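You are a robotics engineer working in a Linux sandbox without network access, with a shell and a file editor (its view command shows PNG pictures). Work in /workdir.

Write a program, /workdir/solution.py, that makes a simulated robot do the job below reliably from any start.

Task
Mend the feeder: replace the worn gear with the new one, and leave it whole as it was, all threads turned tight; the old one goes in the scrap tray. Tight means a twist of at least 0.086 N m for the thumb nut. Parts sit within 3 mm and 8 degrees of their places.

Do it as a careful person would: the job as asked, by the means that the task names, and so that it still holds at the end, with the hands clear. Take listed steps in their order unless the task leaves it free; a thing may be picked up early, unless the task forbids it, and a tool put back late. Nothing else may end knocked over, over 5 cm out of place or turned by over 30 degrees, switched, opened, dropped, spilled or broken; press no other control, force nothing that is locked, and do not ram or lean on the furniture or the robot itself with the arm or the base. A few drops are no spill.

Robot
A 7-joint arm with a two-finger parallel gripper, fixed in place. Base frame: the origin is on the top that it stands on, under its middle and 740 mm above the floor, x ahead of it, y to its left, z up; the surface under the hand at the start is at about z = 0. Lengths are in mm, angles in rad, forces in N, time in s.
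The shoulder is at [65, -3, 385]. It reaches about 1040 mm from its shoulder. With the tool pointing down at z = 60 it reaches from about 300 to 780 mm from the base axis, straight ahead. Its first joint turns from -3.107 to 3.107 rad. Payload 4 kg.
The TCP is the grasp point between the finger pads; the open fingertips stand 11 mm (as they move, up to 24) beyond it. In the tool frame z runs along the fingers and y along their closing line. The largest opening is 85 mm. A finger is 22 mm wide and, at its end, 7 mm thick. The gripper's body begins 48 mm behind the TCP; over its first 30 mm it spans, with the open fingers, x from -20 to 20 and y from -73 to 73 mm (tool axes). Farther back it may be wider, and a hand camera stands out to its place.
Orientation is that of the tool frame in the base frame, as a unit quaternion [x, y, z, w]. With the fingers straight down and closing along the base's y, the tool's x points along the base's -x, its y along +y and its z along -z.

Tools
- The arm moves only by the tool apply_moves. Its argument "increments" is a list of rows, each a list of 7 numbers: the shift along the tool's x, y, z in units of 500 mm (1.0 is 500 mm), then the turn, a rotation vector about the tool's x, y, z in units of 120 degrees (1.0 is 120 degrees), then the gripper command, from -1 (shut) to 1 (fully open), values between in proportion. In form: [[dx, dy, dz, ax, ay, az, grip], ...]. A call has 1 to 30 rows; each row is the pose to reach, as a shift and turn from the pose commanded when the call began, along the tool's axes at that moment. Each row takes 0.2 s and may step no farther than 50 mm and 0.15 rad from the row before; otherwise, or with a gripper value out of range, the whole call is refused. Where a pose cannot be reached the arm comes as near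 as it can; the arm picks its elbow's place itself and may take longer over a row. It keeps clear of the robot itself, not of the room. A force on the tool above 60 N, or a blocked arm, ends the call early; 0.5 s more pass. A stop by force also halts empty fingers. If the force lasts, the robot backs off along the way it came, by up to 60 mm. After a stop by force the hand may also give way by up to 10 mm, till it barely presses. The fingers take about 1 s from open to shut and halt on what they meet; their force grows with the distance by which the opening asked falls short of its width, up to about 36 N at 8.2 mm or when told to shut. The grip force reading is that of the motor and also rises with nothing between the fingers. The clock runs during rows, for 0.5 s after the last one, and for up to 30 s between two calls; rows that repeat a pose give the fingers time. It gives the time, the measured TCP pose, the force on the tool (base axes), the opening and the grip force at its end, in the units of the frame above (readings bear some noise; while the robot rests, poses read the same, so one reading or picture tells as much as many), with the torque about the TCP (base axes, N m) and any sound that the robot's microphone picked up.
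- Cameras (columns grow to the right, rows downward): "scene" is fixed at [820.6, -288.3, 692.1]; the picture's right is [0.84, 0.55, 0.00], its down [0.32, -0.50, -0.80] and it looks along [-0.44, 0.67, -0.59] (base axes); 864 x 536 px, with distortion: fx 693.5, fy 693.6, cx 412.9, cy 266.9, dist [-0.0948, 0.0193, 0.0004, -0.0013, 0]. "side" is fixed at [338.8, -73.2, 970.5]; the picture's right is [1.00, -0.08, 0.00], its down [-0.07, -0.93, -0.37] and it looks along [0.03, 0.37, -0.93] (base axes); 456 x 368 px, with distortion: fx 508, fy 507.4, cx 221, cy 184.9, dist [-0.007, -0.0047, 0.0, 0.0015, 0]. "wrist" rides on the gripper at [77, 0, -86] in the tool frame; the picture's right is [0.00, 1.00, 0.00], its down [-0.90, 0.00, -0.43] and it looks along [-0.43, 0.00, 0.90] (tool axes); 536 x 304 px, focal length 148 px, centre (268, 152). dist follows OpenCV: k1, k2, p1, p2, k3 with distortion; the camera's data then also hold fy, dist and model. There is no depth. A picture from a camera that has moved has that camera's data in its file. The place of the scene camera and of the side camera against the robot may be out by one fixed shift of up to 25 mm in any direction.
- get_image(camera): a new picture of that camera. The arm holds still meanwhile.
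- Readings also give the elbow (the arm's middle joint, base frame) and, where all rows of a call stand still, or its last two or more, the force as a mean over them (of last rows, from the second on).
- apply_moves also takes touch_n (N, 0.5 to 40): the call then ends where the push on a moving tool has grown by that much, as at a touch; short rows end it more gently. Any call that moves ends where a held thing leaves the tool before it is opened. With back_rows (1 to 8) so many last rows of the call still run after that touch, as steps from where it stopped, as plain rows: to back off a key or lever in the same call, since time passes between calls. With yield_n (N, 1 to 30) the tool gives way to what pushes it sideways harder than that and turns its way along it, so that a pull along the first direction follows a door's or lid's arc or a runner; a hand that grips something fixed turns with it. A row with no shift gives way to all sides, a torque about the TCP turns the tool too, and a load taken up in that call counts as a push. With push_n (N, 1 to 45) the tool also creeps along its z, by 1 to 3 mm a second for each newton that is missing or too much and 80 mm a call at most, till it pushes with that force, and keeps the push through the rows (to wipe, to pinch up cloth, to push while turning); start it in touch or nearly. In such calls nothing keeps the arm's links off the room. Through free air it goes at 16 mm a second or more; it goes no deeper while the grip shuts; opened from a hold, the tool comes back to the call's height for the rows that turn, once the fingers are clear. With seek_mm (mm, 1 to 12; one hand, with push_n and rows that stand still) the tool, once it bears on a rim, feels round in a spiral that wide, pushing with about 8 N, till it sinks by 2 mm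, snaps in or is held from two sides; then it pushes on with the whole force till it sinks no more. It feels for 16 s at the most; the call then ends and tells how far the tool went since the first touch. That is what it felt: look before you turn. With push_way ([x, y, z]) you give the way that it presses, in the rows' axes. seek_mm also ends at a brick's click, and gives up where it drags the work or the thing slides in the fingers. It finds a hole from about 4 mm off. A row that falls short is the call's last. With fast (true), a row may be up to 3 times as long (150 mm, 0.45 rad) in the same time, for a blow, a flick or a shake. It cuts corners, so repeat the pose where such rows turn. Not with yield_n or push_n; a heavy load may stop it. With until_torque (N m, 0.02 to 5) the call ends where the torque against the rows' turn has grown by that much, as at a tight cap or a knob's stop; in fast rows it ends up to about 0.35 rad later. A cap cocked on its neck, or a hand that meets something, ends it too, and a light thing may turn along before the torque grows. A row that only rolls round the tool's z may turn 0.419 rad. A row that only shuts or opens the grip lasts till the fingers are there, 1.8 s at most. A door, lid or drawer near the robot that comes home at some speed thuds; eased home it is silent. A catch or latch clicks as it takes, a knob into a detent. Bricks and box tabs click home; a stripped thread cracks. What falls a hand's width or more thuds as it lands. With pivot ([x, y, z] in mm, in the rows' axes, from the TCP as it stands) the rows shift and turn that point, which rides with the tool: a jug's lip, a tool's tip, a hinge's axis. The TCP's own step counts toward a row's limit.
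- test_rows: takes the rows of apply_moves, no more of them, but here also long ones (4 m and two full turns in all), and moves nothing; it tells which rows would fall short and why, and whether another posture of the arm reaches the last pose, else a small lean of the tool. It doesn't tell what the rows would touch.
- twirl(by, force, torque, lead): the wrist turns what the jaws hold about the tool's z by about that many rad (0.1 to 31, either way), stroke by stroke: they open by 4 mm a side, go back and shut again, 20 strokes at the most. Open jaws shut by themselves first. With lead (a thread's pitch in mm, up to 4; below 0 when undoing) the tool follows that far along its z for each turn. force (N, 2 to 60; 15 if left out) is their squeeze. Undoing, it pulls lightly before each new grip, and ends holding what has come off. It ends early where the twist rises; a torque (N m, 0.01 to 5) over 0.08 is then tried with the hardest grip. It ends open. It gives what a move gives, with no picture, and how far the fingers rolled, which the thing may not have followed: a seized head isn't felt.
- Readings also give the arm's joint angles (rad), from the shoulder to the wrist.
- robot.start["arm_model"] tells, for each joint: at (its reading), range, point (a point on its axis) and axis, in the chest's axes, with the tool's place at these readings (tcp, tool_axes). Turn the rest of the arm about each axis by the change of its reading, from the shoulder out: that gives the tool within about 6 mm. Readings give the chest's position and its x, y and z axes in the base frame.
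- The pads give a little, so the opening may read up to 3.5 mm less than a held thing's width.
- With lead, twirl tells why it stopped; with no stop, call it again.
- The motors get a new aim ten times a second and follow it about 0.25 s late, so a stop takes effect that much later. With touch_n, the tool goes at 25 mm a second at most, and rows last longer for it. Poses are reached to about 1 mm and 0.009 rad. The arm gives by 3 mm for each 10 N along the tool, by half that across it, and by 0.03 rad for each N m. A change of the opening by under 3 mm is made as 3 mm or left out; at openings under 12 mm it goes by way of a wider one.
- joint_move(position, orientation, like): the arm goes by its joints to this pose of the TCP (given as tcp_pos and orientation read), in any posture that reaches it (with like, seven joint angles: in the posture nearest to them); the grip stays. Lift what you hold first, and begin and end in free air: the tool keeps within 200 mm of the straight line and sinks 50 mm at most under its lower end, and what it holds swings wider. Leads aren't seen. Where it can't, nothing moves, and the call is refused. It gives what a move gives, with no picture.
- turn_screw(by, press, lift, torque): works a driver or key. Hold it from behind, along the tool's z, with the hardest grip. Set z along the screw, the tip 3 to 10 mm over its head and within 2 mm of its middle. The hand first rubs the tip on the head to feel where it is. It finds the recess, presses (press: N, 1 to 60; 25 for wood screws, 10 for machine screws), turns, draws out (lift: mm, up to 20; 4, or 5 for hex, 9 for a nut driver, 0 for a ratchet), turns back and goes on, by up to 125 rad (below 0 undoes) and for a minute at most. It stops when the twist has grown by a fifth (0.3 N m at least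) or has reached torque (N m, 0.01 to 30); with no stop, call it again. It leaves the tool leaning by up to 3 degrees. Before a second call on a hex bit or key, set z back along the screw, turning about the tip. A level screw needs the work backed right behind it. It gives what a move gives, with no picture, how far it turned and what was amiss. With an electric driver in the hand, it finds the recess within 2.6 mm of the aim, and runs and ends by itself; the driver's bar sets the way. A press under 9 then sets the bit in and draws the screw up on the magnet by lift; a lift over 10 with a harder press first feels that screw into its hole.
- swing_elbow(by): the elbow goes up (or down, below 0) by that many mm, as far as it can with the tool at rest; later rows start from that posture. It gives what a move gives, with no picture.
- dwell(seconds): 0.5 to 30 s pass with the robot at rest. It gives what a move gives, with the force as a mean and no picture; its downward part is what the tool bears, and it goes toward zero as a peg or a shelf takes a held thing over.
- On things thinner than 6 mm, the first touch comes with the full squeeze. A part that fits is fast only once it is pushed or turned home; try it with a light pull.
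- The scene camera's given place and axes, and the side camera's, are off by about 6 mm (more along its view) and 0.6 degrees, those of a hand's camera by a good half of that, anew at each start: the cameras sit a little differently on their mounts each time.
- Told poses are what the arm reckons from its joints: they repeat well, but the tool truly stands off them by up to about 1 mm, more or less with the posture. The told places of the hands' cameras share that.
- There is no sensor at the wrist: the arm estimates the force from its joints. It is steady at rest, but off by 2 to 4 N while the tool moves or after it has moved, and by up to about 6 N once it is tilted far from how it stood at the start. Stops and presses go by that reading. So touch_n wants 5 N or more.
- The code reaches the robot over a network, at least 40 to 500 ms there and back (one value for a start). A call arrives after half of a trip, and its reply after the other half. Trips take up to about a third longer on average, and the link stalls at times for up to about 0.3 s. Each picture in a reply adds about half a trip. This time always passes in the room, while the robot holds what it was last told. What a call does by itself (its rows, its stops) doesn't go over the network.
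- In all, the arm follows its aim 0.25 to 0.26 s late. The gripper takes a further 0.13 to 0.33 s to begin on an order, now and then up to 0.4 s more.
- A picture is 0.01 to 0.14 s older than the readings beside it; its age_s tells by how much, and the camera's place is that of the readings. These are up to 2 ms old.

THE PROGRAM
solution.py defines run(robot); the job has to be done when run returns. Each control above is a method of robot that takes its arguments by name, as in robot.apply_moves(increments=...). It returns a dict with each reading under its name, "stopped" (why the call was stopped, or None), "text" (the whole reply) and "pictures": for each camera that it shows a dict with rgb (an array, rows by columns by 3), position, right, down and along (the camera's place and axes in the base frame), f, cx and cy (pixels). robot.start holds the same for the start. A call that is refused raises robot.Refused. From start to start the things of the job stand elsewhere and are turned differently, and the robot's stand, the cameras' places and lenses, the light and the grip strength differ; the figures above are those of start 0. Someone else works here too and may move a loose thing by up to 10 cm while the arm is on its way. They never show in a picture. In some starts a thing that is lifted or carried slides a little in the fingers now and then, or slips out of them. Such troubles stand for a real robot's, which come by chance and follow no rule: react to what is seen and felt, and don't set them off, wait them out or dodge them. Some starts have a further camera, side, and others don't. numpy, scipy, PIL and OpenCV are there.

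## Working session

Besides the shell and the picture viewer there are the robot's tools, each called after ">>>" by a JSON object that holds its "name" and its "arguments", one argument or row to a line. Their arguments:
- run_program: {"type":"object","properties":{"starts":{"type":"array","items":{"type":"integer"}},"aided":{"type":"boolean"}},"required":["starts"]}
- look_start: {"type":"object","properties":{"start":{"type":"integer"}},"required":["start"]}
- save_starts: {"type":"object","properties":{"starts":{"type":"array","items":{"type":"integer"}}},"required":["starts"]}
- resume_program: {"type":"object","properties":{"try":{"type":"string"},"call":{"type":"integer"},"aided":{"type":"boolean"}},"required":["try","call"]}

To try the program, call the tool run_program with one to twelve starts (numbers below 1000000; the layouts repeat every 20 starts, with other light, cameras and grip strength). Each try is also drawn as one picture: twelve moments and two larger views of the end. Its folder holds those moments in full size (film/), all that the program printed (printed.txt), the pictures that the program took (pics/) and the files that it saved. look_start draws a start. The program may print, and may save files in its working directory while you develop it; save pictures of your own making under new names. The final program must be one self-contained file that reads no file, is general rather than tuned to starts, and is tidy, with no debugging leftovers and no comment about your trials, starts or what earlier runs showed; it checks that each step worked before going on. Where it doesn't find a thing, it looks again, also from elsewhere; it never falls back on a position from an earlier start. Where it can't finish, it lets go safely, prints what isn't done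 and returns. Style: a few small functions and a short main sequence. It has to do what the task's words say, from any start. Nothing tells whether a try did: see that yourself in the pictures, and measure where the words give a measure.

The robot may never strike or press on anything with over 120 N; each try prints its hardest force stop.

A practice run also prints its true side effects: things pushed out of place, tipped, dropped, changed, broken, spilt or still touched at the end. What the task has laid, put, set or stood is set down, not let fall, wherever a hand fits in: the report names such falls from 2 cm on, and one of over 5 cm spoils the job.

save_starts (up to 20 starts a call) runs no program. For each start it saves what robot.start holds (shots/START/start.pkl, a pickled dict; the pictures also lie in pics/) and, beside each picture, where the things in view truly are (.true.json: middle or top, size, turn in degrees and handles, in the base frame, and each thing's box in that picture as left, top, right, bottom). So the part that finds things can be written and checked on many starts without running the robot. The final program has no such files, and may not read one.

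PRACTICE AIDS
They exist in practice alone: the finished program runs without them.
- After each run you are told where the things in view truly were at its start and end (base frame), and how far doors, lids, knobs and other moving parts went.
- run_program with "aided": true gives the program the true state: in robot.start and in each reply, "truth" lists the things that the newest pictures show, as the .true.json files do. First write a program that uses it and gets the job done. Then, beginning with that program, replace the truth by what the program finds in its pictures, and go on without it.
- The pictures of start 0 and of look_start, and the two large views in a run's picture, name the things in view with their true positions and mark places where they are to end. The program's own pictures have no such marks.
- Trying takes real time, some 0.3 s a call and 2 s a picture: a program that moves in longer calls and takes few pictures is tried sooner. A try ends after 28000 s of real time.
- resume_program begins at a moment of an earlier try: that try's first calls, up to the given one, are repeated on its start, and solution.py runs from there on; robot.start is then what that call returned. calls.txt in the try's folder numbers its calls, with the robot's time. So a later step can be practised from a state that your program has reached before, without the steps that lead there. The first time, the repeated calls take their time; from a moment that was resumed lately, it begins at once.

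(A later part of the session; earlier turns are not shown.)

View /tmp/c1.png

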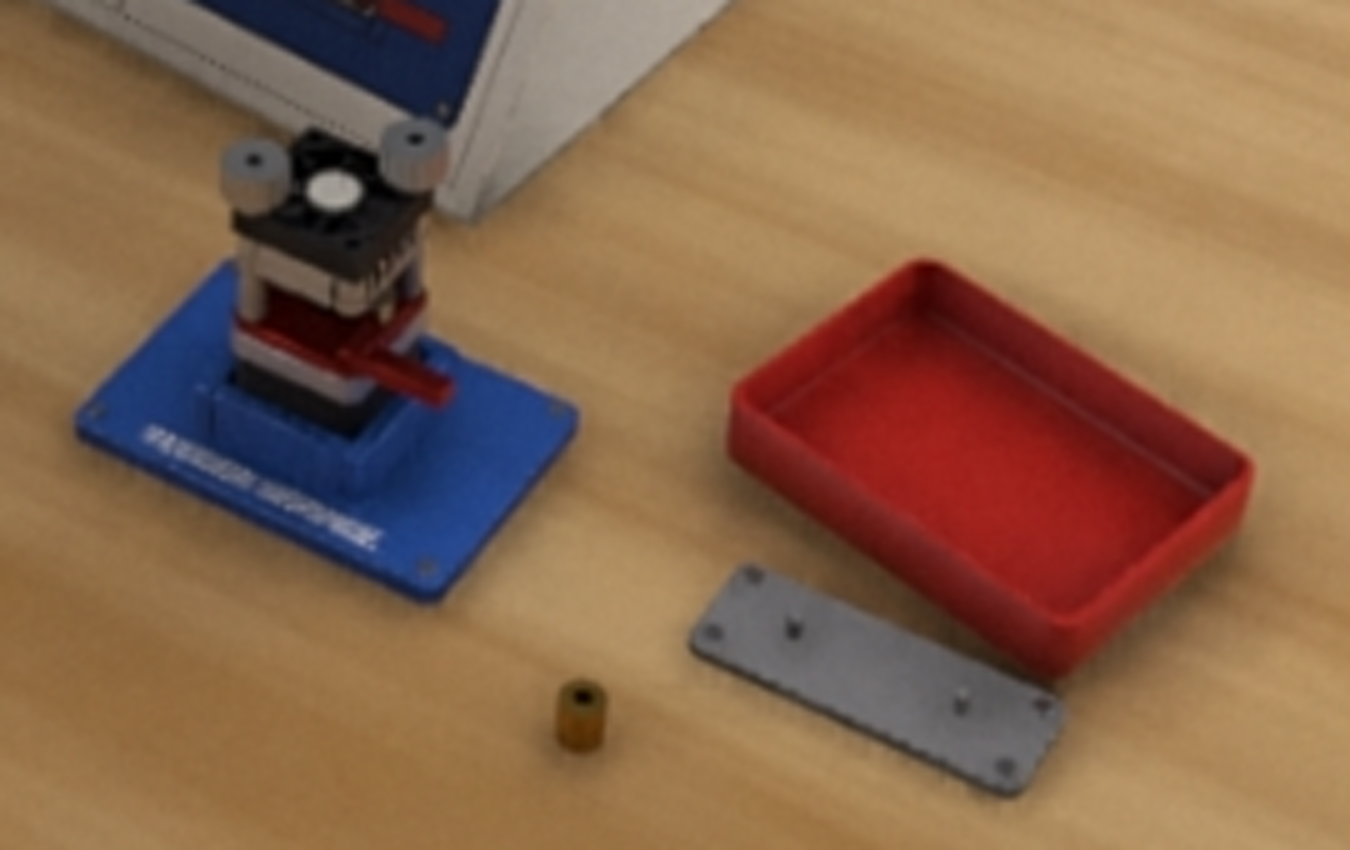

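View /tmp/c2.png

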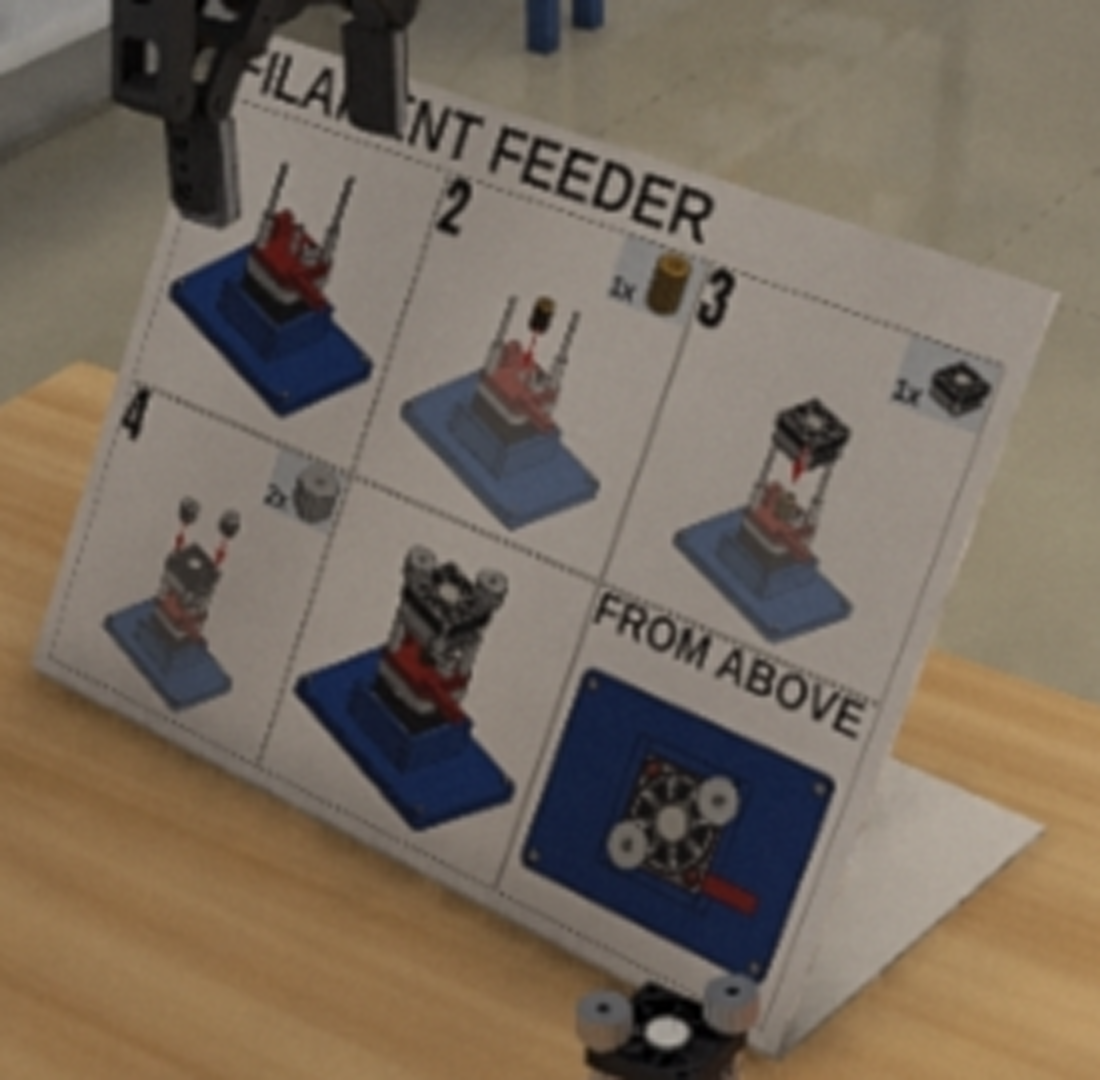

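View /tmp/all.png

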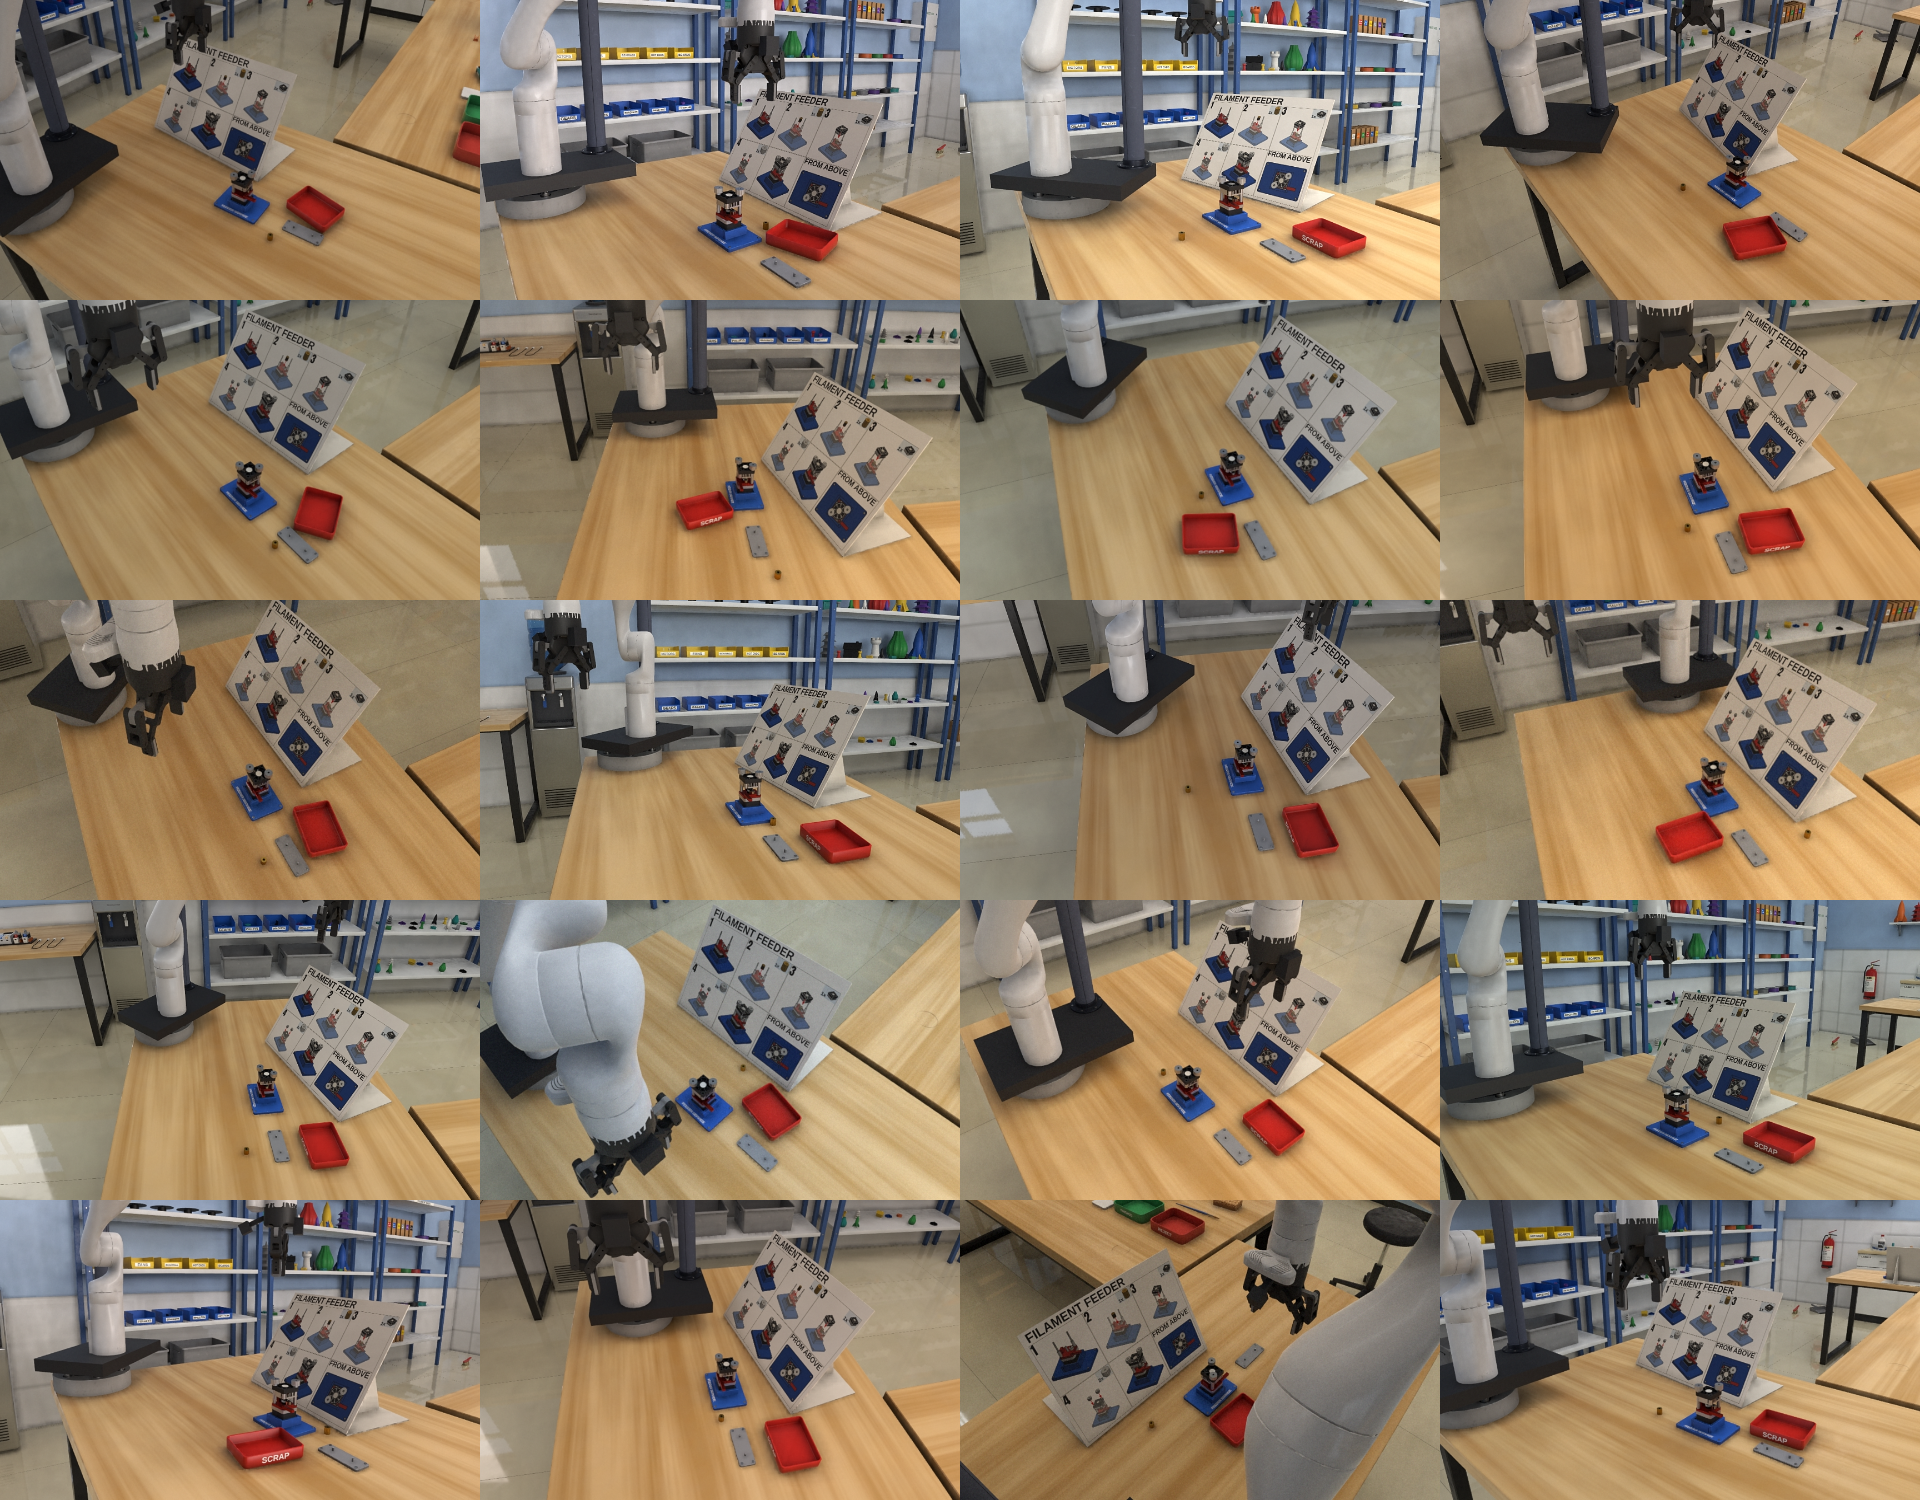

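```bash
mkdir -p /workdir/dev && cd /workdir && cat > dev/base.py <<'E'
import numpy as np, cv2, pickle, time
from scipy.spatial.transform import Rotation as Rot
np.set_printoptions(precision=2, suppress=True, linewidth=200)

def down(yaw):
    c, s = np.cos(yaw), np.sin(yaw)
    return np.array([[-c, -s, 0], [-s, c, 0], [0, 0, -1.0]])

class Arm:
    def __init__(self, robot):
        self.r = robot
        self.last = robot.start
        self.sync()
        self.grip = float(np.clip(self.last['grip_width'] / 42.5 - 1, -1, 1))
        self.n = 0
    def sync(self):
        self.p = np.array(self.last['tcp_pos'], float)
        self.R = Rot.from_quat(self.last['orientation']).as_matrix()
    def note(self, rep, tag=''):
        self.last = rep
        print(tag, 't', rep['clock'], 'p', rep['tcp_pos'], 'F', rep['contact_force'], 'T', rep['wrist_torque'], 'w', rep['grip_width'], rep['finger_force'], 'stop', rep['stopped'], 'pics', list(rep.get('pictures', {})))
        return rep
    def rows(self, p, R, step=40, turn=0.14):
        d = self.R.T @ (np.asarray(p) - self.p)
        a = Rot.from_matrix(self.R.T @ R).as_rotvec()
        n = max(1, int(np.ceil(max(np.linalg.norm(d) / step, np.linalg.norm(a) / turn))))
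        return d, a, n
    def move(self, p=None, R=None, width=None, step=40, hold=0, tag='move', **kw):
        p = self.p if p is None else np.asarray(p, float)
        R = self.R if R is None else R
        if width is not None:
            self.grip = width / 42.5 - 1
        while True:
            d, a, n = self.rows(p, R, step)
            k = min(n, 30 - hold)
            rows = [[*(d * i / n / 500), *(a * i / n / np.radians(120)), self.grip] for i in range(1, k + 1)]
            rows += [rows[-1]] * hold
            rep = self.note(self.r.apply_moves(increments=[[float(x) for x in r] for r in rows], **kw), tag)
            self.p = self.p + self.R @ d * k / n
            self.R = self.R @ Rot.from_rotvec(a * k / n).as_matrix()
            if rep['stopped']:
                self.sync()
                return rep
            if k == n:
                return rep
    def snap(self, name, cam='wrist'):
        rep = self.r.get_image(camera=cam)
        pic = rep['pictures'][cam]
        pickle.dump({k: v for k, v in rep.items()}, open(f'{name}.pkl', 'wb'))
        cv2.imwrite(f'{name}.png', pic['rgb'][..., ::-1])
        return rep

def things(rep, name):
    t = rep['truth']
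    if isinstance(t, dict): t = t.get('things', t)
    return [x for x in t if x['name'] == name]
E
cat > dev/e1.py <<'E'
def run(robot):
    print(robot.start['truth'])
    A = Arm(robot)
    f = np.array(things(robot.start, 'cooling fan')[0]['centre'], float)
    g = np.array(things(robot.start, 'new gear')[0]['centre'], float)
    rep = A.move([f[0], f[1], 330], down(0))
    print(rep['text']); print(rep.keys())
    rep = A.snap('a0'); print(rep['text']); print(rep['truth'])
    A.move([f[0], f[1], 200]); A.snap('a1')
    A.move([f[0], f[1], 135]); A.snap('a2')
    A.move([f[0]+60, f[1], 135]); A.snap('a3')
    A.move([f[0], f[1], 135], down(np.pi/2)); A.snap('a4')
    A.move([f[0], f[1]+40, 135], down(np.pi/2)); A.snap('a5')
    A.move([f[0], f[1], 160], down(np.pi/2))
    A.move([f[0], f[1]-90, 160], down(np.pi/2))
    A.move([f[0], f[1]-70, 40], down(np.pi/2)); A.snap('a6')
    A.move([f[0], f[1]-70, 160], down(np.pi/2))
    A.move([f[0]+170, f[1], 160], down(0)); A.snap('a7')
    A.move([f[0]+170, f[1], 60], down(0)); A.snap('a8')
    A.move([g[0], g[1], 60], down(0)); A.snap('a9')
    A.move([g[0]+30, g[1], 35], down(0)); A.snap('a10')
    A.move([g[0], g[1], 200], down(0))
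E
cat dev/base.py dev/e1.py > solution.py
```

```text
(no output)
```

>>> {"name": "run_program", "arguments": {
  "starts": [0],
  "aided": true
}}

```text
start 0: the program ran to its end; ended at 34 s after 26 calls; force stops 0; side effects: none; picture: runs/002_start0/film.png
truly, at the start (base frame, mm): new gear middle [573.0, 242.0, 8.0], turned 66.0 degrees; cooling fan middle [460.0, 300.0, 81.0], turned 0.0 degrees; thumb nut middle [476.0, 315.0, 98.0], turned 0.0 degrees; thumb nut middle [445.0, 284.0, 98.0], turned 0.0 degrees; scrap tray top [625.0, 380.0, 4.0], turned 165.0 degrees; leaflet middle [252.0, 514.0, 133.0], turned -6.0 degrees
truly, at the end (base frame, mm): new gear middle [573.0, 242.0, 8.0], turned 66.0 degrees; cooling fan middle [460.0, 300.0, 80.0], turned 0.0 degrees; thumb nut middle [476.0, 315.0, 98.0], turned 0.0 degrees; thumb nut middle [445.0, 284.0, 98.0], turned 1.0 degrees; scrap tray top [625.0, 380.0, 4.0], turned 165.0 degrees; scrap tray middle [625.0, 380.0, 13.0], turned 165.0 degrees; leaflet middle [252.0, 514.0, 133.0], turned -6.0 degrees
 'elbow', "joints allow a turn about the tool's z of", 'chest position', 'chest axes', 'truth', 'pictures'])
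taken
[{'name': 'new gear', 'centre': [573.0, 242.0, 8.0], 'size': [11.0, 11.0, 15.0], 'yaw': 66.0, 'tilt': 0, 'foot_top_z': [0.0, 15.0]}, {'name': 'cooling fan', 'centre': [460.0, 300.0, 81.0], 'size': [40.0, 40.0, 21.0], 'yaw': 0.0, 'tilt': 0, 'foot_top_z': [70.0, 91.0]}, {'name': 'thumb nut', 'centre': [476.0, 315.0, 98.0], 'size': [17.0, 18.0, 14.0], 'yaw': 0.0, 'tilt': 0, 'foot_top_z': [91.0, 105.0]}, {'name': 'thumb nut', 'centre': [445.0, 284.0, 98.0], 'size': [17.0, 18.0, 14.0], 'yaw': 0.0, 'tilt': 0, 'foot_top_z': [91.0, 105.0]}, {'name': 'scrap tray', 'top': [625.0, 380.0, 4.0], 'size': [110.0, 80.0], 'yaw': 165.0}, {'name': 'scrap tray', 'centre': [625.0, 380.0, 13.0], 'size': [120.0, 90.0, 25.0], 'yaw': 165.0, 'tilt': 0, 'foot_top_z': [0.0, 25.0]}, {'name': 'leaflet', 'centre': [252.0, 514.0, 133.0], 'size': [420.0, 193.0, 265.0], 'yaw': -6.0, 'tilt': 0, 'foot_top_z': [0.0, 265.0]}]
move t 4.3 p [460.1, 299.7, 199.2] F [-0.3, 0.3, 0.5] T [-0.07, 0.01, -0.05] w 85.0 0.1 stop None pics []
move t 6.2 p [459.7, 299.8, 135.1] F [0.0, 0.2, 0.5] T [-0.1, 0.16, -0.24] w 85.0 0.0 stop None pics []
move t 8.0 p [519.3, 299.9, 134.4] F [-0.5, -0.3, 0.7] T [0.1, 0.1, -0.1] w 85.0 0.2 stop None pics []
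move t 14.1 p [459.2, 298.1, 133.6] F [0.4, 0.5, -0.4] T [-0.06, 0.03, 0.11] w 85.0 0.1 stop None pics []
move t 15.7 p [458.3, 309.4, 133.8] F [0.3, -1.3, 0.1] T [0.35, 0.12, -0.05] w 85.0 0.1 stop None pics []
move t 17.6 p [457.8, 268.9, 159.3] F [0.5, 0.3, -0.1] T [-0.08, 0.2, -0.1] w 85.0 0.0 stop None pics []
move t 18.8 p [457.7, 247.5, 158.6] F [0.7, 0.9, 0.5] T [-0.07, 0.29, 0.11] w 85.0 0.1 stop None pics []
move t 20.4 p [458.4, 266.1, 56.4] F [-11.4, -12.2, 38.3] T [0.98, -0.13, -0.05] w 85.0 0.1 stop None pics []
move t 22.6 p [457.5, 267.8, 158.6] F [-0.4, -0.2, -1.9] T [0.1, -0.07, 0.0] w 85.0 0.1 stop None pics []
move t 25.9 p [628.5, 335.7, 158.6] F [-0.8, 0.0, -0.3] T [0.05, -0.07, 0.04] w 85.0 0.0 stop None pics []
move t 27.9 p [629.4, 335.0, 59.1] F [-0.1, 0.4, 0.4] T [-0.12, -0.04, 0.13] w 85.0 0.0 stop None pics []
move t 29.9 p [571.1, 278.1, 58.8] F [0.3, 0.5, -1.4] T [0.04, 0.17, -0.08] w 85.0 0.1 stop None pics []
move t 31.5 p [600.9, 277.6, 33.4] F [-1.8, 0.2, 0.0] T [-0.13, -0.21, -0.16] w 85.0 0.0 stop None pics []
move t 33.9 p [570.9, 278.2, 199.4] F [-0.1, -0.2, -1.1] T [0.16, 0.03, -0.2] w 85.0 0.0 stop None pics []
```

```bash
cd /workdir/runs/002_start0; ls . pics film; cat calls.txt; head -c 5000 printed.txt
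```

```text
.:
a0.pkl
a0.png
a1.pkl
a1.png
a10.pkl
a10.png
a2.pkl
a2.png
a3.pkl
a3.png
a4.pkl
a4.png
a5.pkl
a5.png
a6.pkl
a6.png
a7.pkl
a7.png
a8.pkl
a8.png
a9.pkl
a9.png
calls.txt
film
film.png
pics
printed.txt
solution.py

film:
00_0s.png
01_6s.png
02_6s.png
03_14s.png
04_14s.png
05_20s.png
06_20s.png
07_26s.png
08_26s.png
09_32s.png
10_32s.png
11_34s.png

pics:
000_scene.json
000_scene.png
000_side.json
000_side.png
000_wrist.json
000_wrist.png
002_wrist.json
002_wrist.png
004_wrist.json
004_wrist.png
007_wrist.json
007_wrist.png
009_wrist.json
009_wrist.png
012_wrist.json
012_wrist.png
014_wrist.json
014_wrist.png
019_wrist.json
019_wrist.png
023_wrist.json
023_wrist.png
025_wrist.json
025_wrist.png
027_wrist.json
027_wrist.png
030_wrist.json
030_wrist.png
1 1.9 s apply_moves
2 2.3 s get_image
3 4.3 s apply_moves
4 4.7 s get_image
5 6.2 s apply_moves
6 6.5 s get_image
7 8.0 s apply_moves
8 8.3 s get_image
9 14.1 s apply_moves
10 14.5 s get_image
11 15.7 s apply_moves
12 16.1 s get_image
13 17.6 s apply_moves
14 18.8 s apply_moves
15 20.4 s apply_moves
16 20.8 s get_image
17 22.6 s apply_moves
18 25.9 s apply_moves
19 26.3 s get_image
20 27.9 s apply_moves
21 28.3 s get_image
22 29.9 s apply_moves
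23 30.3 s get_image
24 31.5 s apply_moves
25 31.9 s get_image
26 33.9 s apply_moves
[{'name': 'new gear', 'centre': [573.0, 242.0, 8.0], 'size': [11.0, 11.0, 15.0], 'yaw': 66.0, 'tilt': 0, 'foot_top_z': [0.0, 15.0]}, {'name': 'cooling fan', 'centre': [460.0, 300.0, 81.0], 'size': [40.0, 40.0, 21.0], 'yaw': 0.0, 'tilt': 0, 'foot_top_z': [70.0, 91.0]}, {'name': 'thumb nut', 'centre': [476.0, 315.0, 98.0], 'size': [17.0, 18.0, 14.0], 'yaw': 0.0, 'tilt': 0, 'foot_top_z': [91.0, 105.0]}, {'name': 'thumb nut', 'centre': [445.0, 284.0, 98.0], 'size': [17.0, 18.0, 14.0], 'yaw': 0.0, 'tilt': 0, 'foot_top_z': [91.0, 105.0]}, {'name': 'scrap tray', 'top': [625.0, 380.0, 4.0], 'size': [110.0, 80.0], 'yaw': 165.0}, {'name': 'leaflet', 'centre': [252.0, 514.0, 133.0], 'size': [420.0, 193.0, 265.0], 'yaw': -6.0, 'tilt': 0, 'foot_top_z': [0.0, 265.0]}]
move t 1.9 p [460.1, 300.0, 329.6] F [-1.0, 0.0, -0.4] T [0.06, -0.02, -0.01] w 85.0 0.0 stop None pics []
clock: 1.9
tcp_pos: [460.1, 300.0, 329.6]
orientation: [-0.001, 1.0, 0.001, -0.001]
contact_force: [-1.0, 0.0, -0.4]
wrist_torque: [0.06, -0.02, -0.01]
grip_width: 85.0
finger_force: 0.0
joint angles: [0.63, 0.513, -0.014, 1.422, 0.003, 1.206, 2.499]
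elbow: [230.1, 117.0, 750.9]
joints allow a turn about the tool's z of: [6.283, -1.396]
chest position: [0.0, -0.0, 384.8]
chest axes: [[1.0, 0.0, 0.0], [0.0, 1.0, 0.0], [0.0, 0.0, 1.0]]
dict_keys(['stopped', 'text', 'clock', 'tcp_pos', 'orientation', 'contact_force', 'wrist_torque', 'grip_width', 'finger_force', 'joint angles', 'elbow', "joints allow a turn about the tool's z of", 'chest position', 'chest axes', 'truth', 'pictures'])
taken
[{'name': 'new gear', 'centre': [573.0, 242.0, 8.0], 'size': [11.0, 11.0, 15.0], 'yaw': 66.0, 'tilt': 0, 'foot_top_z': [0.0, 15.0]}, {'name': 'cooling fan', 'centre': [460.0, 300.0, 81.0], 'size': [40.0, 40.0, 21.0], 'yaw': 0.0, 'tilt': 0, 'foot_top_z': [70.0, 91.0]}, {'name': 'thumb nut', 'centre': [476.0, 315.0, 98.0], 'size': [17.0, 18.0, 14.0], 'yaw': 0.0, 'tilt': 0, 'foot_top_z': [91.0, 105.0]}, {'name': 'thumb nut', 'centre': [445.0, 284.0, 98.0], 'size': [17.0, 18.0, 14.0], 'yaw': 0.0, 'tilt': 0, 'foot_top_z': [91.0, 105.0]}, {'name': 'scrap tray', 'top': [625.0, 380.0, 4.0], 'size': [110.0, 80.0], 'yaw': 165.0}, {'name': 'scrap tray', 'centre': [625.0, 380.0, 13.0], 'size': [120.0, 90.0, 25.0], 'yaw': 165.0, 'tilt': 0, 'foot_top_z': [0.0, 25.0]}, {'name': 'leaflet', 'centre': [252.0, 514.0, 133.0], 'size': [420.0, 193.0, 265.0], 'yaw': -6.0, 'tilt': 0, 'foot_top_z': [0.0, 265.0]}]
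move t 4.3 p [460.1, 299.7, 199.2] F [-0.3, 0.3, 0.5] T [-0.07, 0.01, -0.05] w 85.0 0.1 stop None pics []
move t 6.2 p [459.7, 299.8, 135.1] F [0.0, 0.2, 0.5] T [-0.1, 0.16, -0.24] w 85.0 0.0 stop None pics []
move t 8.0 p [519.3, 299.9, 134.4] F [-0.5, -0.3, 0.7] T [0.1, 0.1, -0.1] w 85.0 0.2 stop None pics []
move t 14.1 p [459.2, 298.1, 133.6] F [0.4, 0.5, -0.4] T [-0.06, 0.03, 0.11] w 85.0 0.1 stop None pics []
move t 15.7 p [458.3, 309.4, 133.8] F [0.3, -1.3, 0.1] T [0.35, 0.12, -0.05] w 85.0 0.1 stop None pics []
move t 17.6 p [457.8, 268.9, 159.3] F [0.5, 0.3, -0.1] T [-0.08, 0.2, -0.1] w 85.0 0.0 stop None pics []
move t 18.8 p [457.7, 247.5, 158.6] F [0.7, 0.9, 0.5] T [-0.07, 0.29, 0.11] w 85.0 0.1 stop None pics []
move t 20.4 p [458.4, 266.1, 56.4] F [-11.4, -12.2, 38.3] T [0.98, -0.13, -0.05] w 85.0 0.1 stop None pics []
move t 22.6 p [457.5, 267.8, 158.6] F [-0.4, -0.2, -1.9] T [0.1, -0.07, 0.0] w 85.0 0.1 stop None pics []
move t 25.9 p [628.5, 335.7, 158.6] F [-0.8, 0.0, -0.3] T [0.05, -0.07, 0.04] w 85.0 0.0 stop None pics []
move t 27.9 p [629.4, 335.0, 59.1] F [-0.1, 0.4, 0.4] T [-0.12, -0.04, 0.13] w 85.0 0.0 stop None pics []
move t 29.9 p [571.1, 278.1, 58.8] F [0.3, 0.5, -1.4] T [0.04, 0.17, -0.08] w 85.0 0.1 stop None pics []
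move t 31.5 p [600.9, 277.6, 33.4] F [-1.8, 0.2, 0.0] T [-0.13, -0.21, -0.16] w 85.0 0.0 stop None pics []
move t 33.9 p [570.9, 278.2, 199.4] F [-0.1, -0.2, -1.1] T [0.16, 0.03, -0.2] w 85.0 0.0 stop None pics []
```

View /workdir/runs/002_start0/film.png

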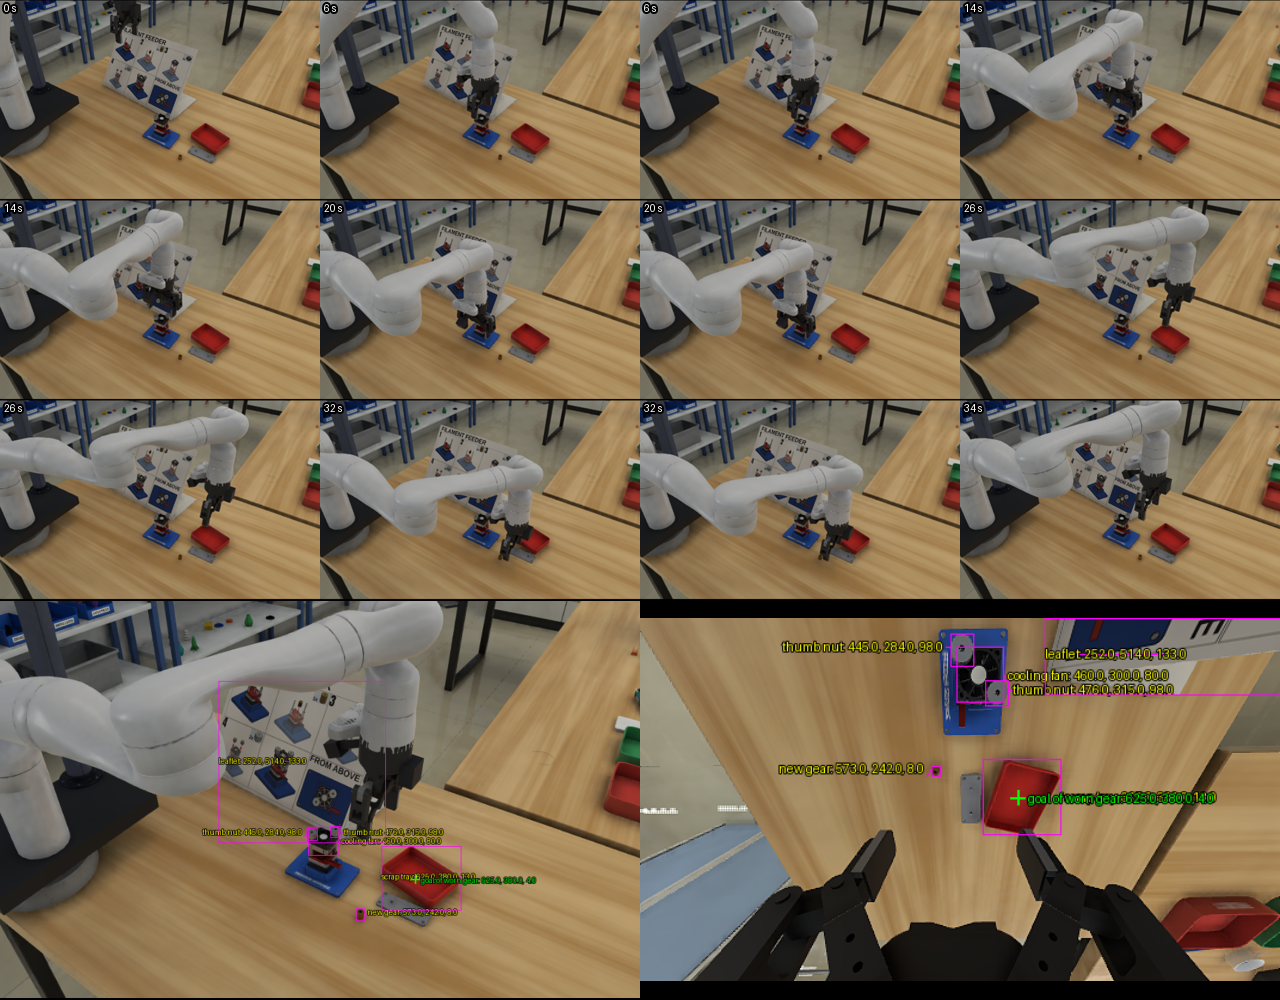

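```bash
cd /workdir; cat > dev/mont.py <<'E'
import sys, cv2, numpy as np
out, cols, sc = sys.argv[1], int(sys.argv[2]), float(sys.argv[3])
args = sys.argv[4:]
crop=None
if args[0].startswith('crop='):
    crop=[int(x) for x in args[0][5:].split(',')]; args=args[1:]
ims=[]
for f in args:
    im=cv2.imread(f)
    if crop: im=im[crop[1]:crop[3],crop[0]:crop[2]]
    im=cv2.resize(im,None,fx=sc,fy=sc,interpolation=cv2.INTER_CUBIC if sc>1 else cv2.INTER_AREA)
    cv2.putText(im,'/'.join(f.split('/')[-2:])[-32:],(4,14),0,0.45,(0,255,255),1)
    ims.append(im)
h=max(i.shape[0] for i in ims); w=max(i.shape[1] for i in ims)
ims=[np.pad(i,((0,h-i.shape[0]),(0,w-i.shape[1]),(0,0))) for i in ims]
while len(ims)%cols: ims.append(np.zeros_like(ims[0]))
cv2.imwrite(out,np.vstack([np.hstack(ims[r:r+cols]) for r in range(0,len(ims),cols)]))
E
R=runs/002_start0; python3 dev/mont.py /tmp/m.png 3 2.2 crop=138,0,398,250 $R/a{1,2,3,4,5,6}.png;  python3 dev/mont.py /tmp/m2.png 2 1.5 $R/a{0,7,8,9}.png
```

```text
(no output)
```

View /tmp/m.png

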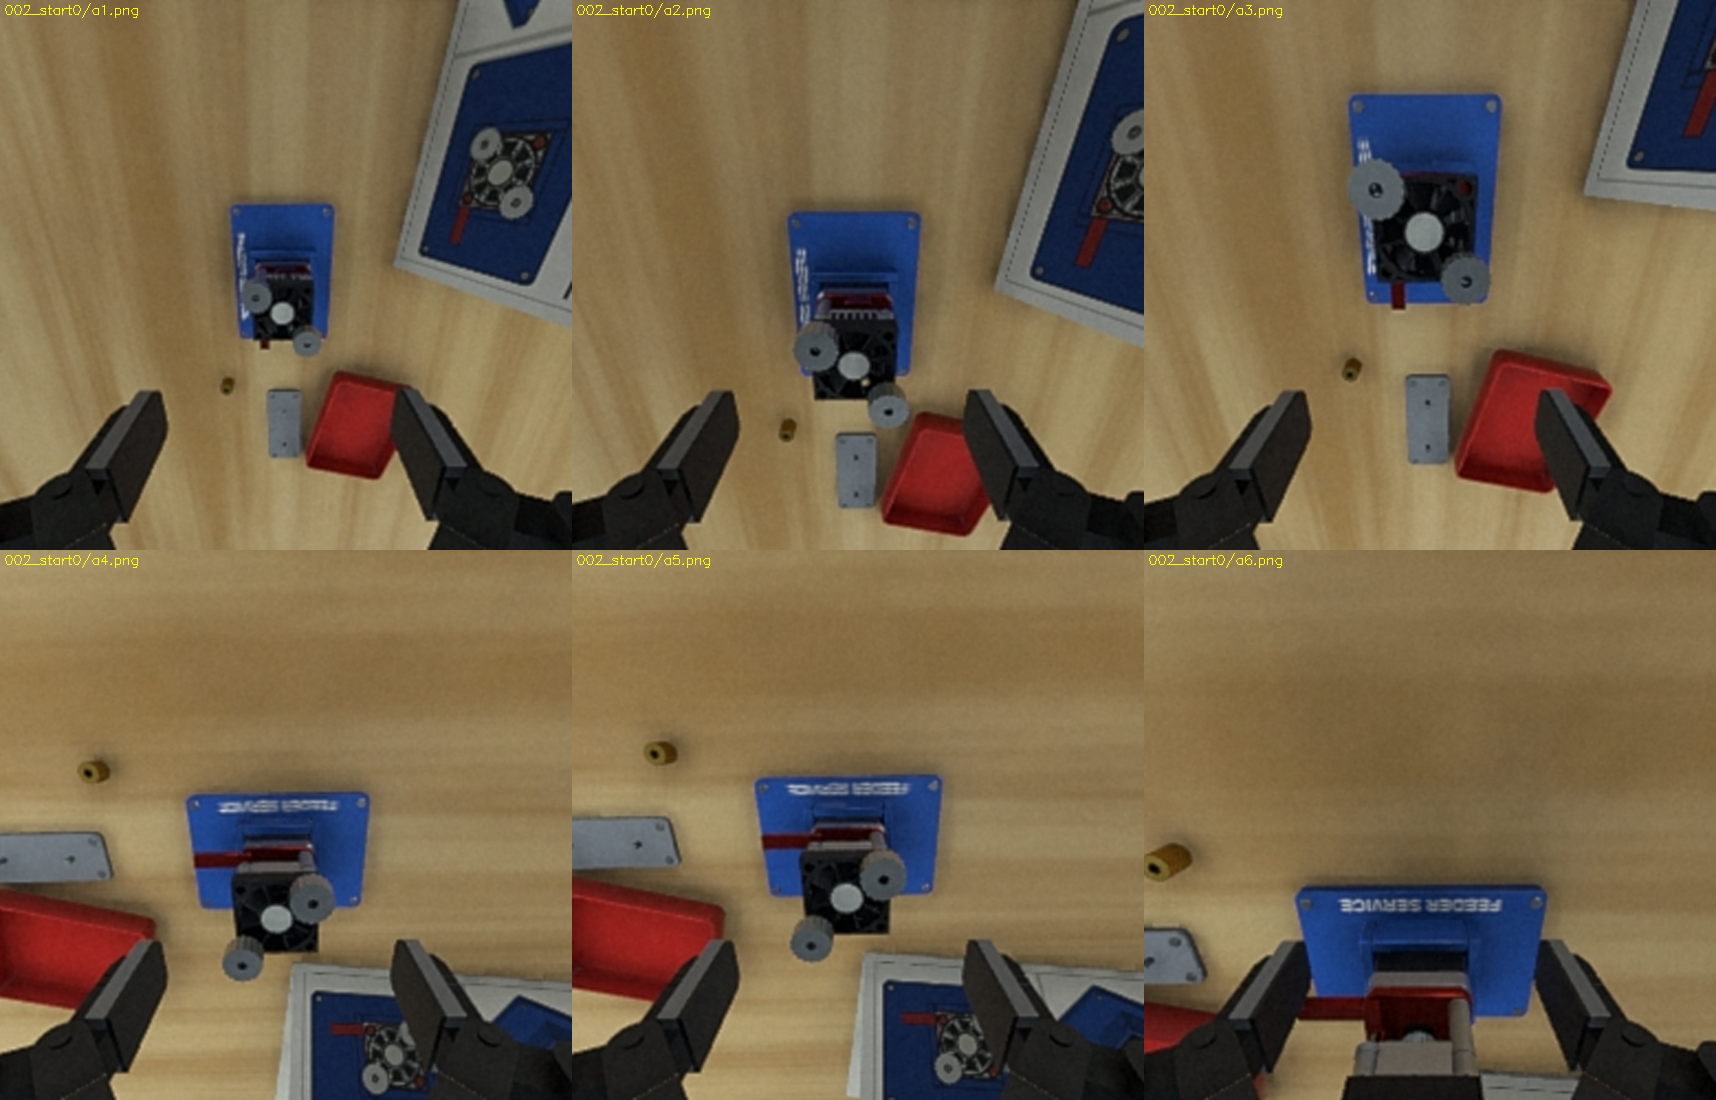

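View /tmp/m2.png

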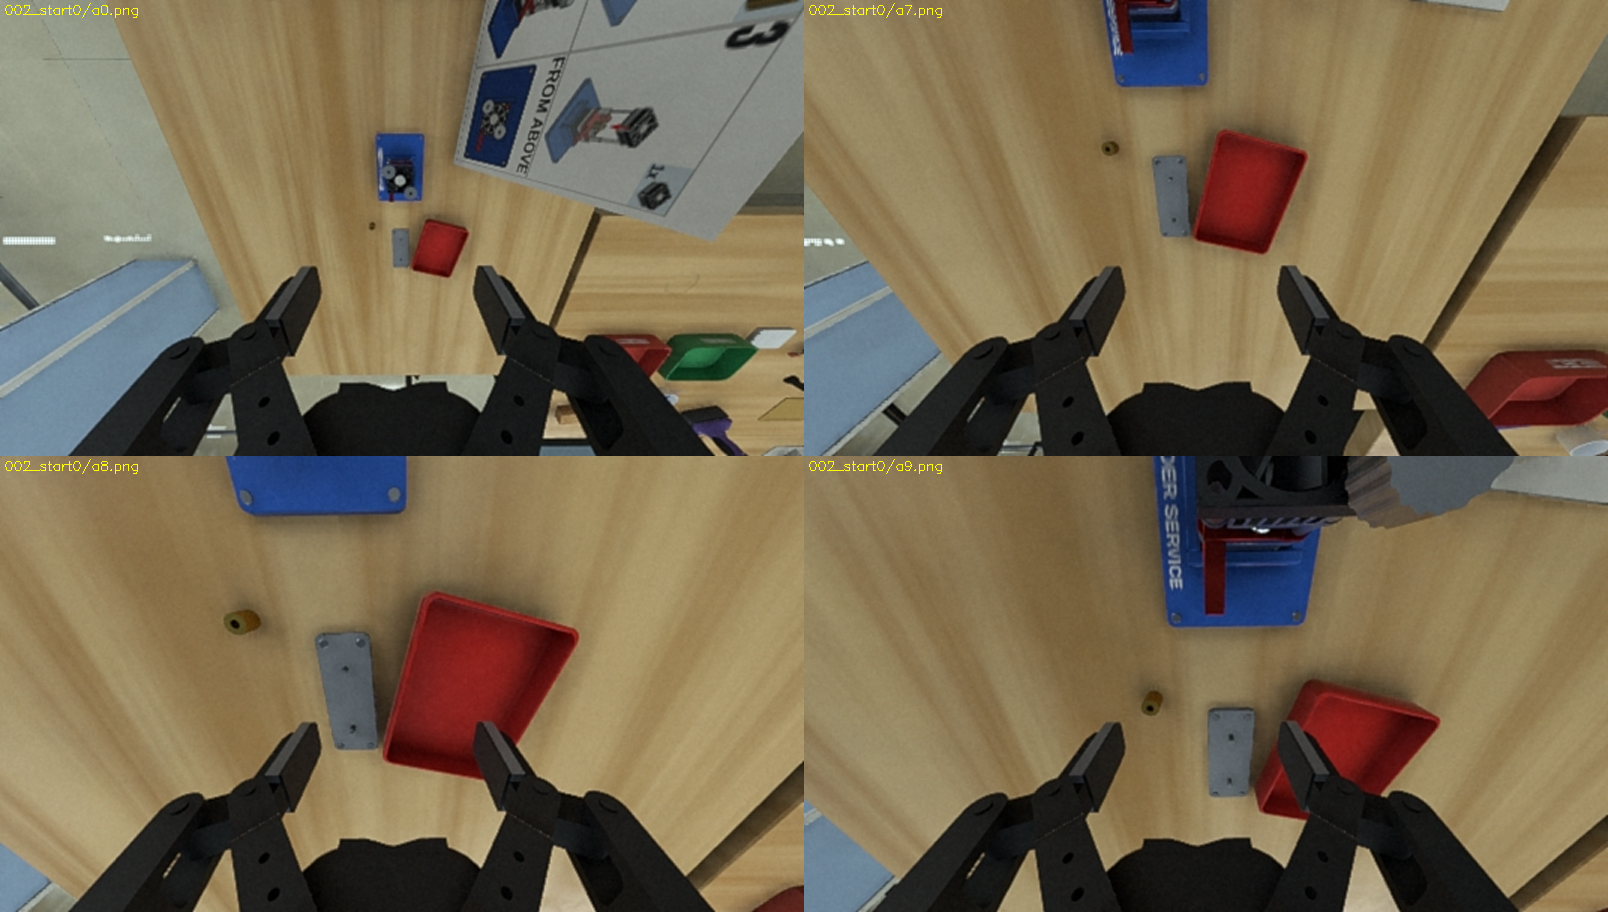

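```bash
cd /workdir; cat > /tmp/a.py <<'E'
import pickle, json, numpy as np
np.set_printoptions(precision=2, suppress=True, linewidth=200)
for i in range(20):
    s=pickle.load(open(f'shots/{i}/start.pkl','rb'))
    t=json.load(open(f'shots/{i}/pics/000_scene.true.json'))['things']
    for c in ('side','wrist'):
        t+=json.load(open(f'shots/{i}/pics/000_{c}.true.json'))['things']
    g=lambda n:[x for x in t if x['name']==n]
    f=g('cooling fan')[0]; c=np.array(f['centre'][:2]); a=np.radians(f['yaw']); R=np.array([[np.cos(a),np.sin(a)],[-np.sin(a),np.cos(a)]])
    rel=lambda x:(R@(np.array(x.get('centre',x.get('top'))[:2])-c)).round()
    L=g('leaflet')
    print(i,np.array(s['joint angles']),'robot',(R@-c).round(),'tcp',(R@(np.array(s['tcp_pos'][:2])-c)).round(),'gear',rel(g('new gear')[0]),'tray',rel(g('scrap tray')[0]),g('scrap tray')[0]['yaw']-f['yaw'],'leaf',(rel(L[0]),L[0]['yaw']-f['yaw']) if L else None, s['pictures']['wrist']['f'])
E
python3 /tmp/a.py; python3 -c "
import pickle
s=pickle.load(open('/workdir/runs/002_start0/a5.pkl','rb')); print(s.keys(), s['text']); print({k:v for k,v in s['pictures']['wrist'].items() if k!='rgb'})"
```

```text
0 [ 1.04  0.36 -0.08  1.67  0.03  1.1   2.01] robot [-460. -300.] tcp [-206.   84.] gear [113. -58.] tray [165.  80.] 165.0 leaf (array([-208.,  214.]), -6.0) 147.7
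1 [ 0.76  0.57 -0.14  1.5   0.09  1.07  2.22] robot [-410. -300.] tcp [-21.  76.] gear [18. 86.] tray [112.  99.] -162.0 leaf (array([-100.,  279.]), 0.0) 147.7
2 [ 2.32  0.27  0.02  1.6  -0.01  1.27  0.84] robot [-310. -300.] tcp [-248.   71.] gear [  25. -140.] tray [190. 105.] 0.0 leaf (array([-187.,  213.]), 15.0) 147.7
3 [ 1.66  0.52 -0.39  1.54  0.21  1.12  1.05] robot [-510. -301.] tcp [-262.   87.] gear [ -86. -104.] tray [147. -95.] -116.0 leaf (array([-197.,  206.]), -14.0) 147.7
4 [-0.48  0.46 -0.94  1.59  0.39  1.28  2.62] robot [-510. -300.] tcp [ -32. -234.] gear [144. -42.] tray [141.  93.] 122.0 leaf None 147.7
5 [ 0.89  0.7   1.56  1.72 -0.71  1.45 -2.38] robot [-460. -250.] tcp [  11. -254.] gear [274.  22.] tray [  63. -109.] 107.0 leaf None 147.7
6 [ 0.29  0.53 -0.42  1.44  0.22  1.22  2.41] robot [-460. -300.] tcp [-302.  221.] gear [ 16. -78.] tray [ 124. -100.] 72.0 leaf (array([-91., 234.]), 5.0) 147.7
7 [-0.16  0.76 -0.87  1.19  0.56  1.43  2.5 ] robot [-510. -250.] tcp [  77. -111.] gear [ 93. -68.] tray [152.  96.] 82.0 leaf None 147.7
8 [-0.5   0.48  0.26  1.41 -0.12  1.26 -2.37] robot [-510. -301.] tcp [  23. -197.] gear [158. -64.] tray [144.  85.] 168.0 leaf None 147.7
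9 [-1.21  0.36  0.05  1.8  -0.02  0.99 -1.88] robot [-510. -250.] tcp [ -99. -387.] gear [71. 30.] tray [190. 105.] 0.0 leaf None 147.7
10 [-0.22  0.51 -0.83  1.49  0.38  1.31  2.5 ] robot [-310. -300.] tcp [-56. 146.] gear [  28. -144.] tray [190. 105.] 0.0 leaf (array([-132.,  204.]), 8.0) 147.7
11 [-0.89  0.53  0.28  1.38 -0.14  1.26 -1.97] robot [-510.  100.] tcp [-198. -341.] gear [194. 130.] tray [ 101. -106.] -89.0 leaf None 147.7
12 [ 0.39  0.48 -0.28  1.34  0.13  1.34  2.47] robot [-410. -300.] tcp [-262.  223.] gear [181. -81.] tray [190. 105.] 0.0 leaf (array([-114.,  210.]), 16.0) 147.7
13 [ 0.46  0.62  0.92  1.55 -0.51  1.23 -2.6 ] robot [-410. -200.] tcp [ 131. -246.] gear [ -4. 144.] tray [128.  96.] -12.0 leaf None 147.7
14 [ 0.64  0.51 -0.16  1.46  0.08  1.18  2.34] robot [-310. -250.] tcp [113.  80.] gear [-103.   -2.] tray [190. 105.] 0.0 leaf (array([-83., 275.]), 1.0) 147.7
15 [ 1.04  0.33 -0.1   1.72  0.04  1.09  1.99] robot [-460. -250.] tcp [-220.  124.] gear [ 32. 103.] tray [190. 105.] 0.0 leaf (array([-118.,  261.]), -4.0) 147.7
16 [-0.71  0.81 -1.27  1.49  0.78  1.42  2.56] robot [-510. -301.] tcp [-112.   60.] gear [78. 53.] tray [  79. -110.] 80.0 leaf (array([-89., 195.]), -6.0) 147.7
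17 [-0.75  0.46 -1.14  1.61  0.42  1.34  2.7 ] robot [-360. -200.] tcp [ 100. -191.] gear [ 90. -30.] tray [190. 105.] 0.0 leaf None 147.7
18 [-0.01  0.61 -0.68  1.5   0.41  1.17  2.4 ] robot [-460. -300.] tcp [  48. -106.] gear [-169.   43.] tray [ -19. -106.] 174.0 leaf (array([-100.,  203.]), -1.0) 147.7
19 [ 0.05  0.43 -0.59  1.78  0.28  1.01  2.39] robot [-510. -300.] tcp [ -86. -111.] gear [-128.  -19.] tray [140.  82.] 4.0 leaf (array([-187.,  244.]), -7.0) 147.7
dict_keys(['stopped', 'text', 'taken', 'truth', 'pictures']) taken
{'position': array([457.6, 231.6, 219.9]), 'right': array([-0.9999,  0.0112,  0.0011]), 'down': array([0.0106, 0.9037, 0.428 ]), 'along': array([ 0.0039,  0.428 , -0.9037]), 'f': 147.7, 'cx': 268.0, 'cy': 152.0, 'age_s': 0.071}
```

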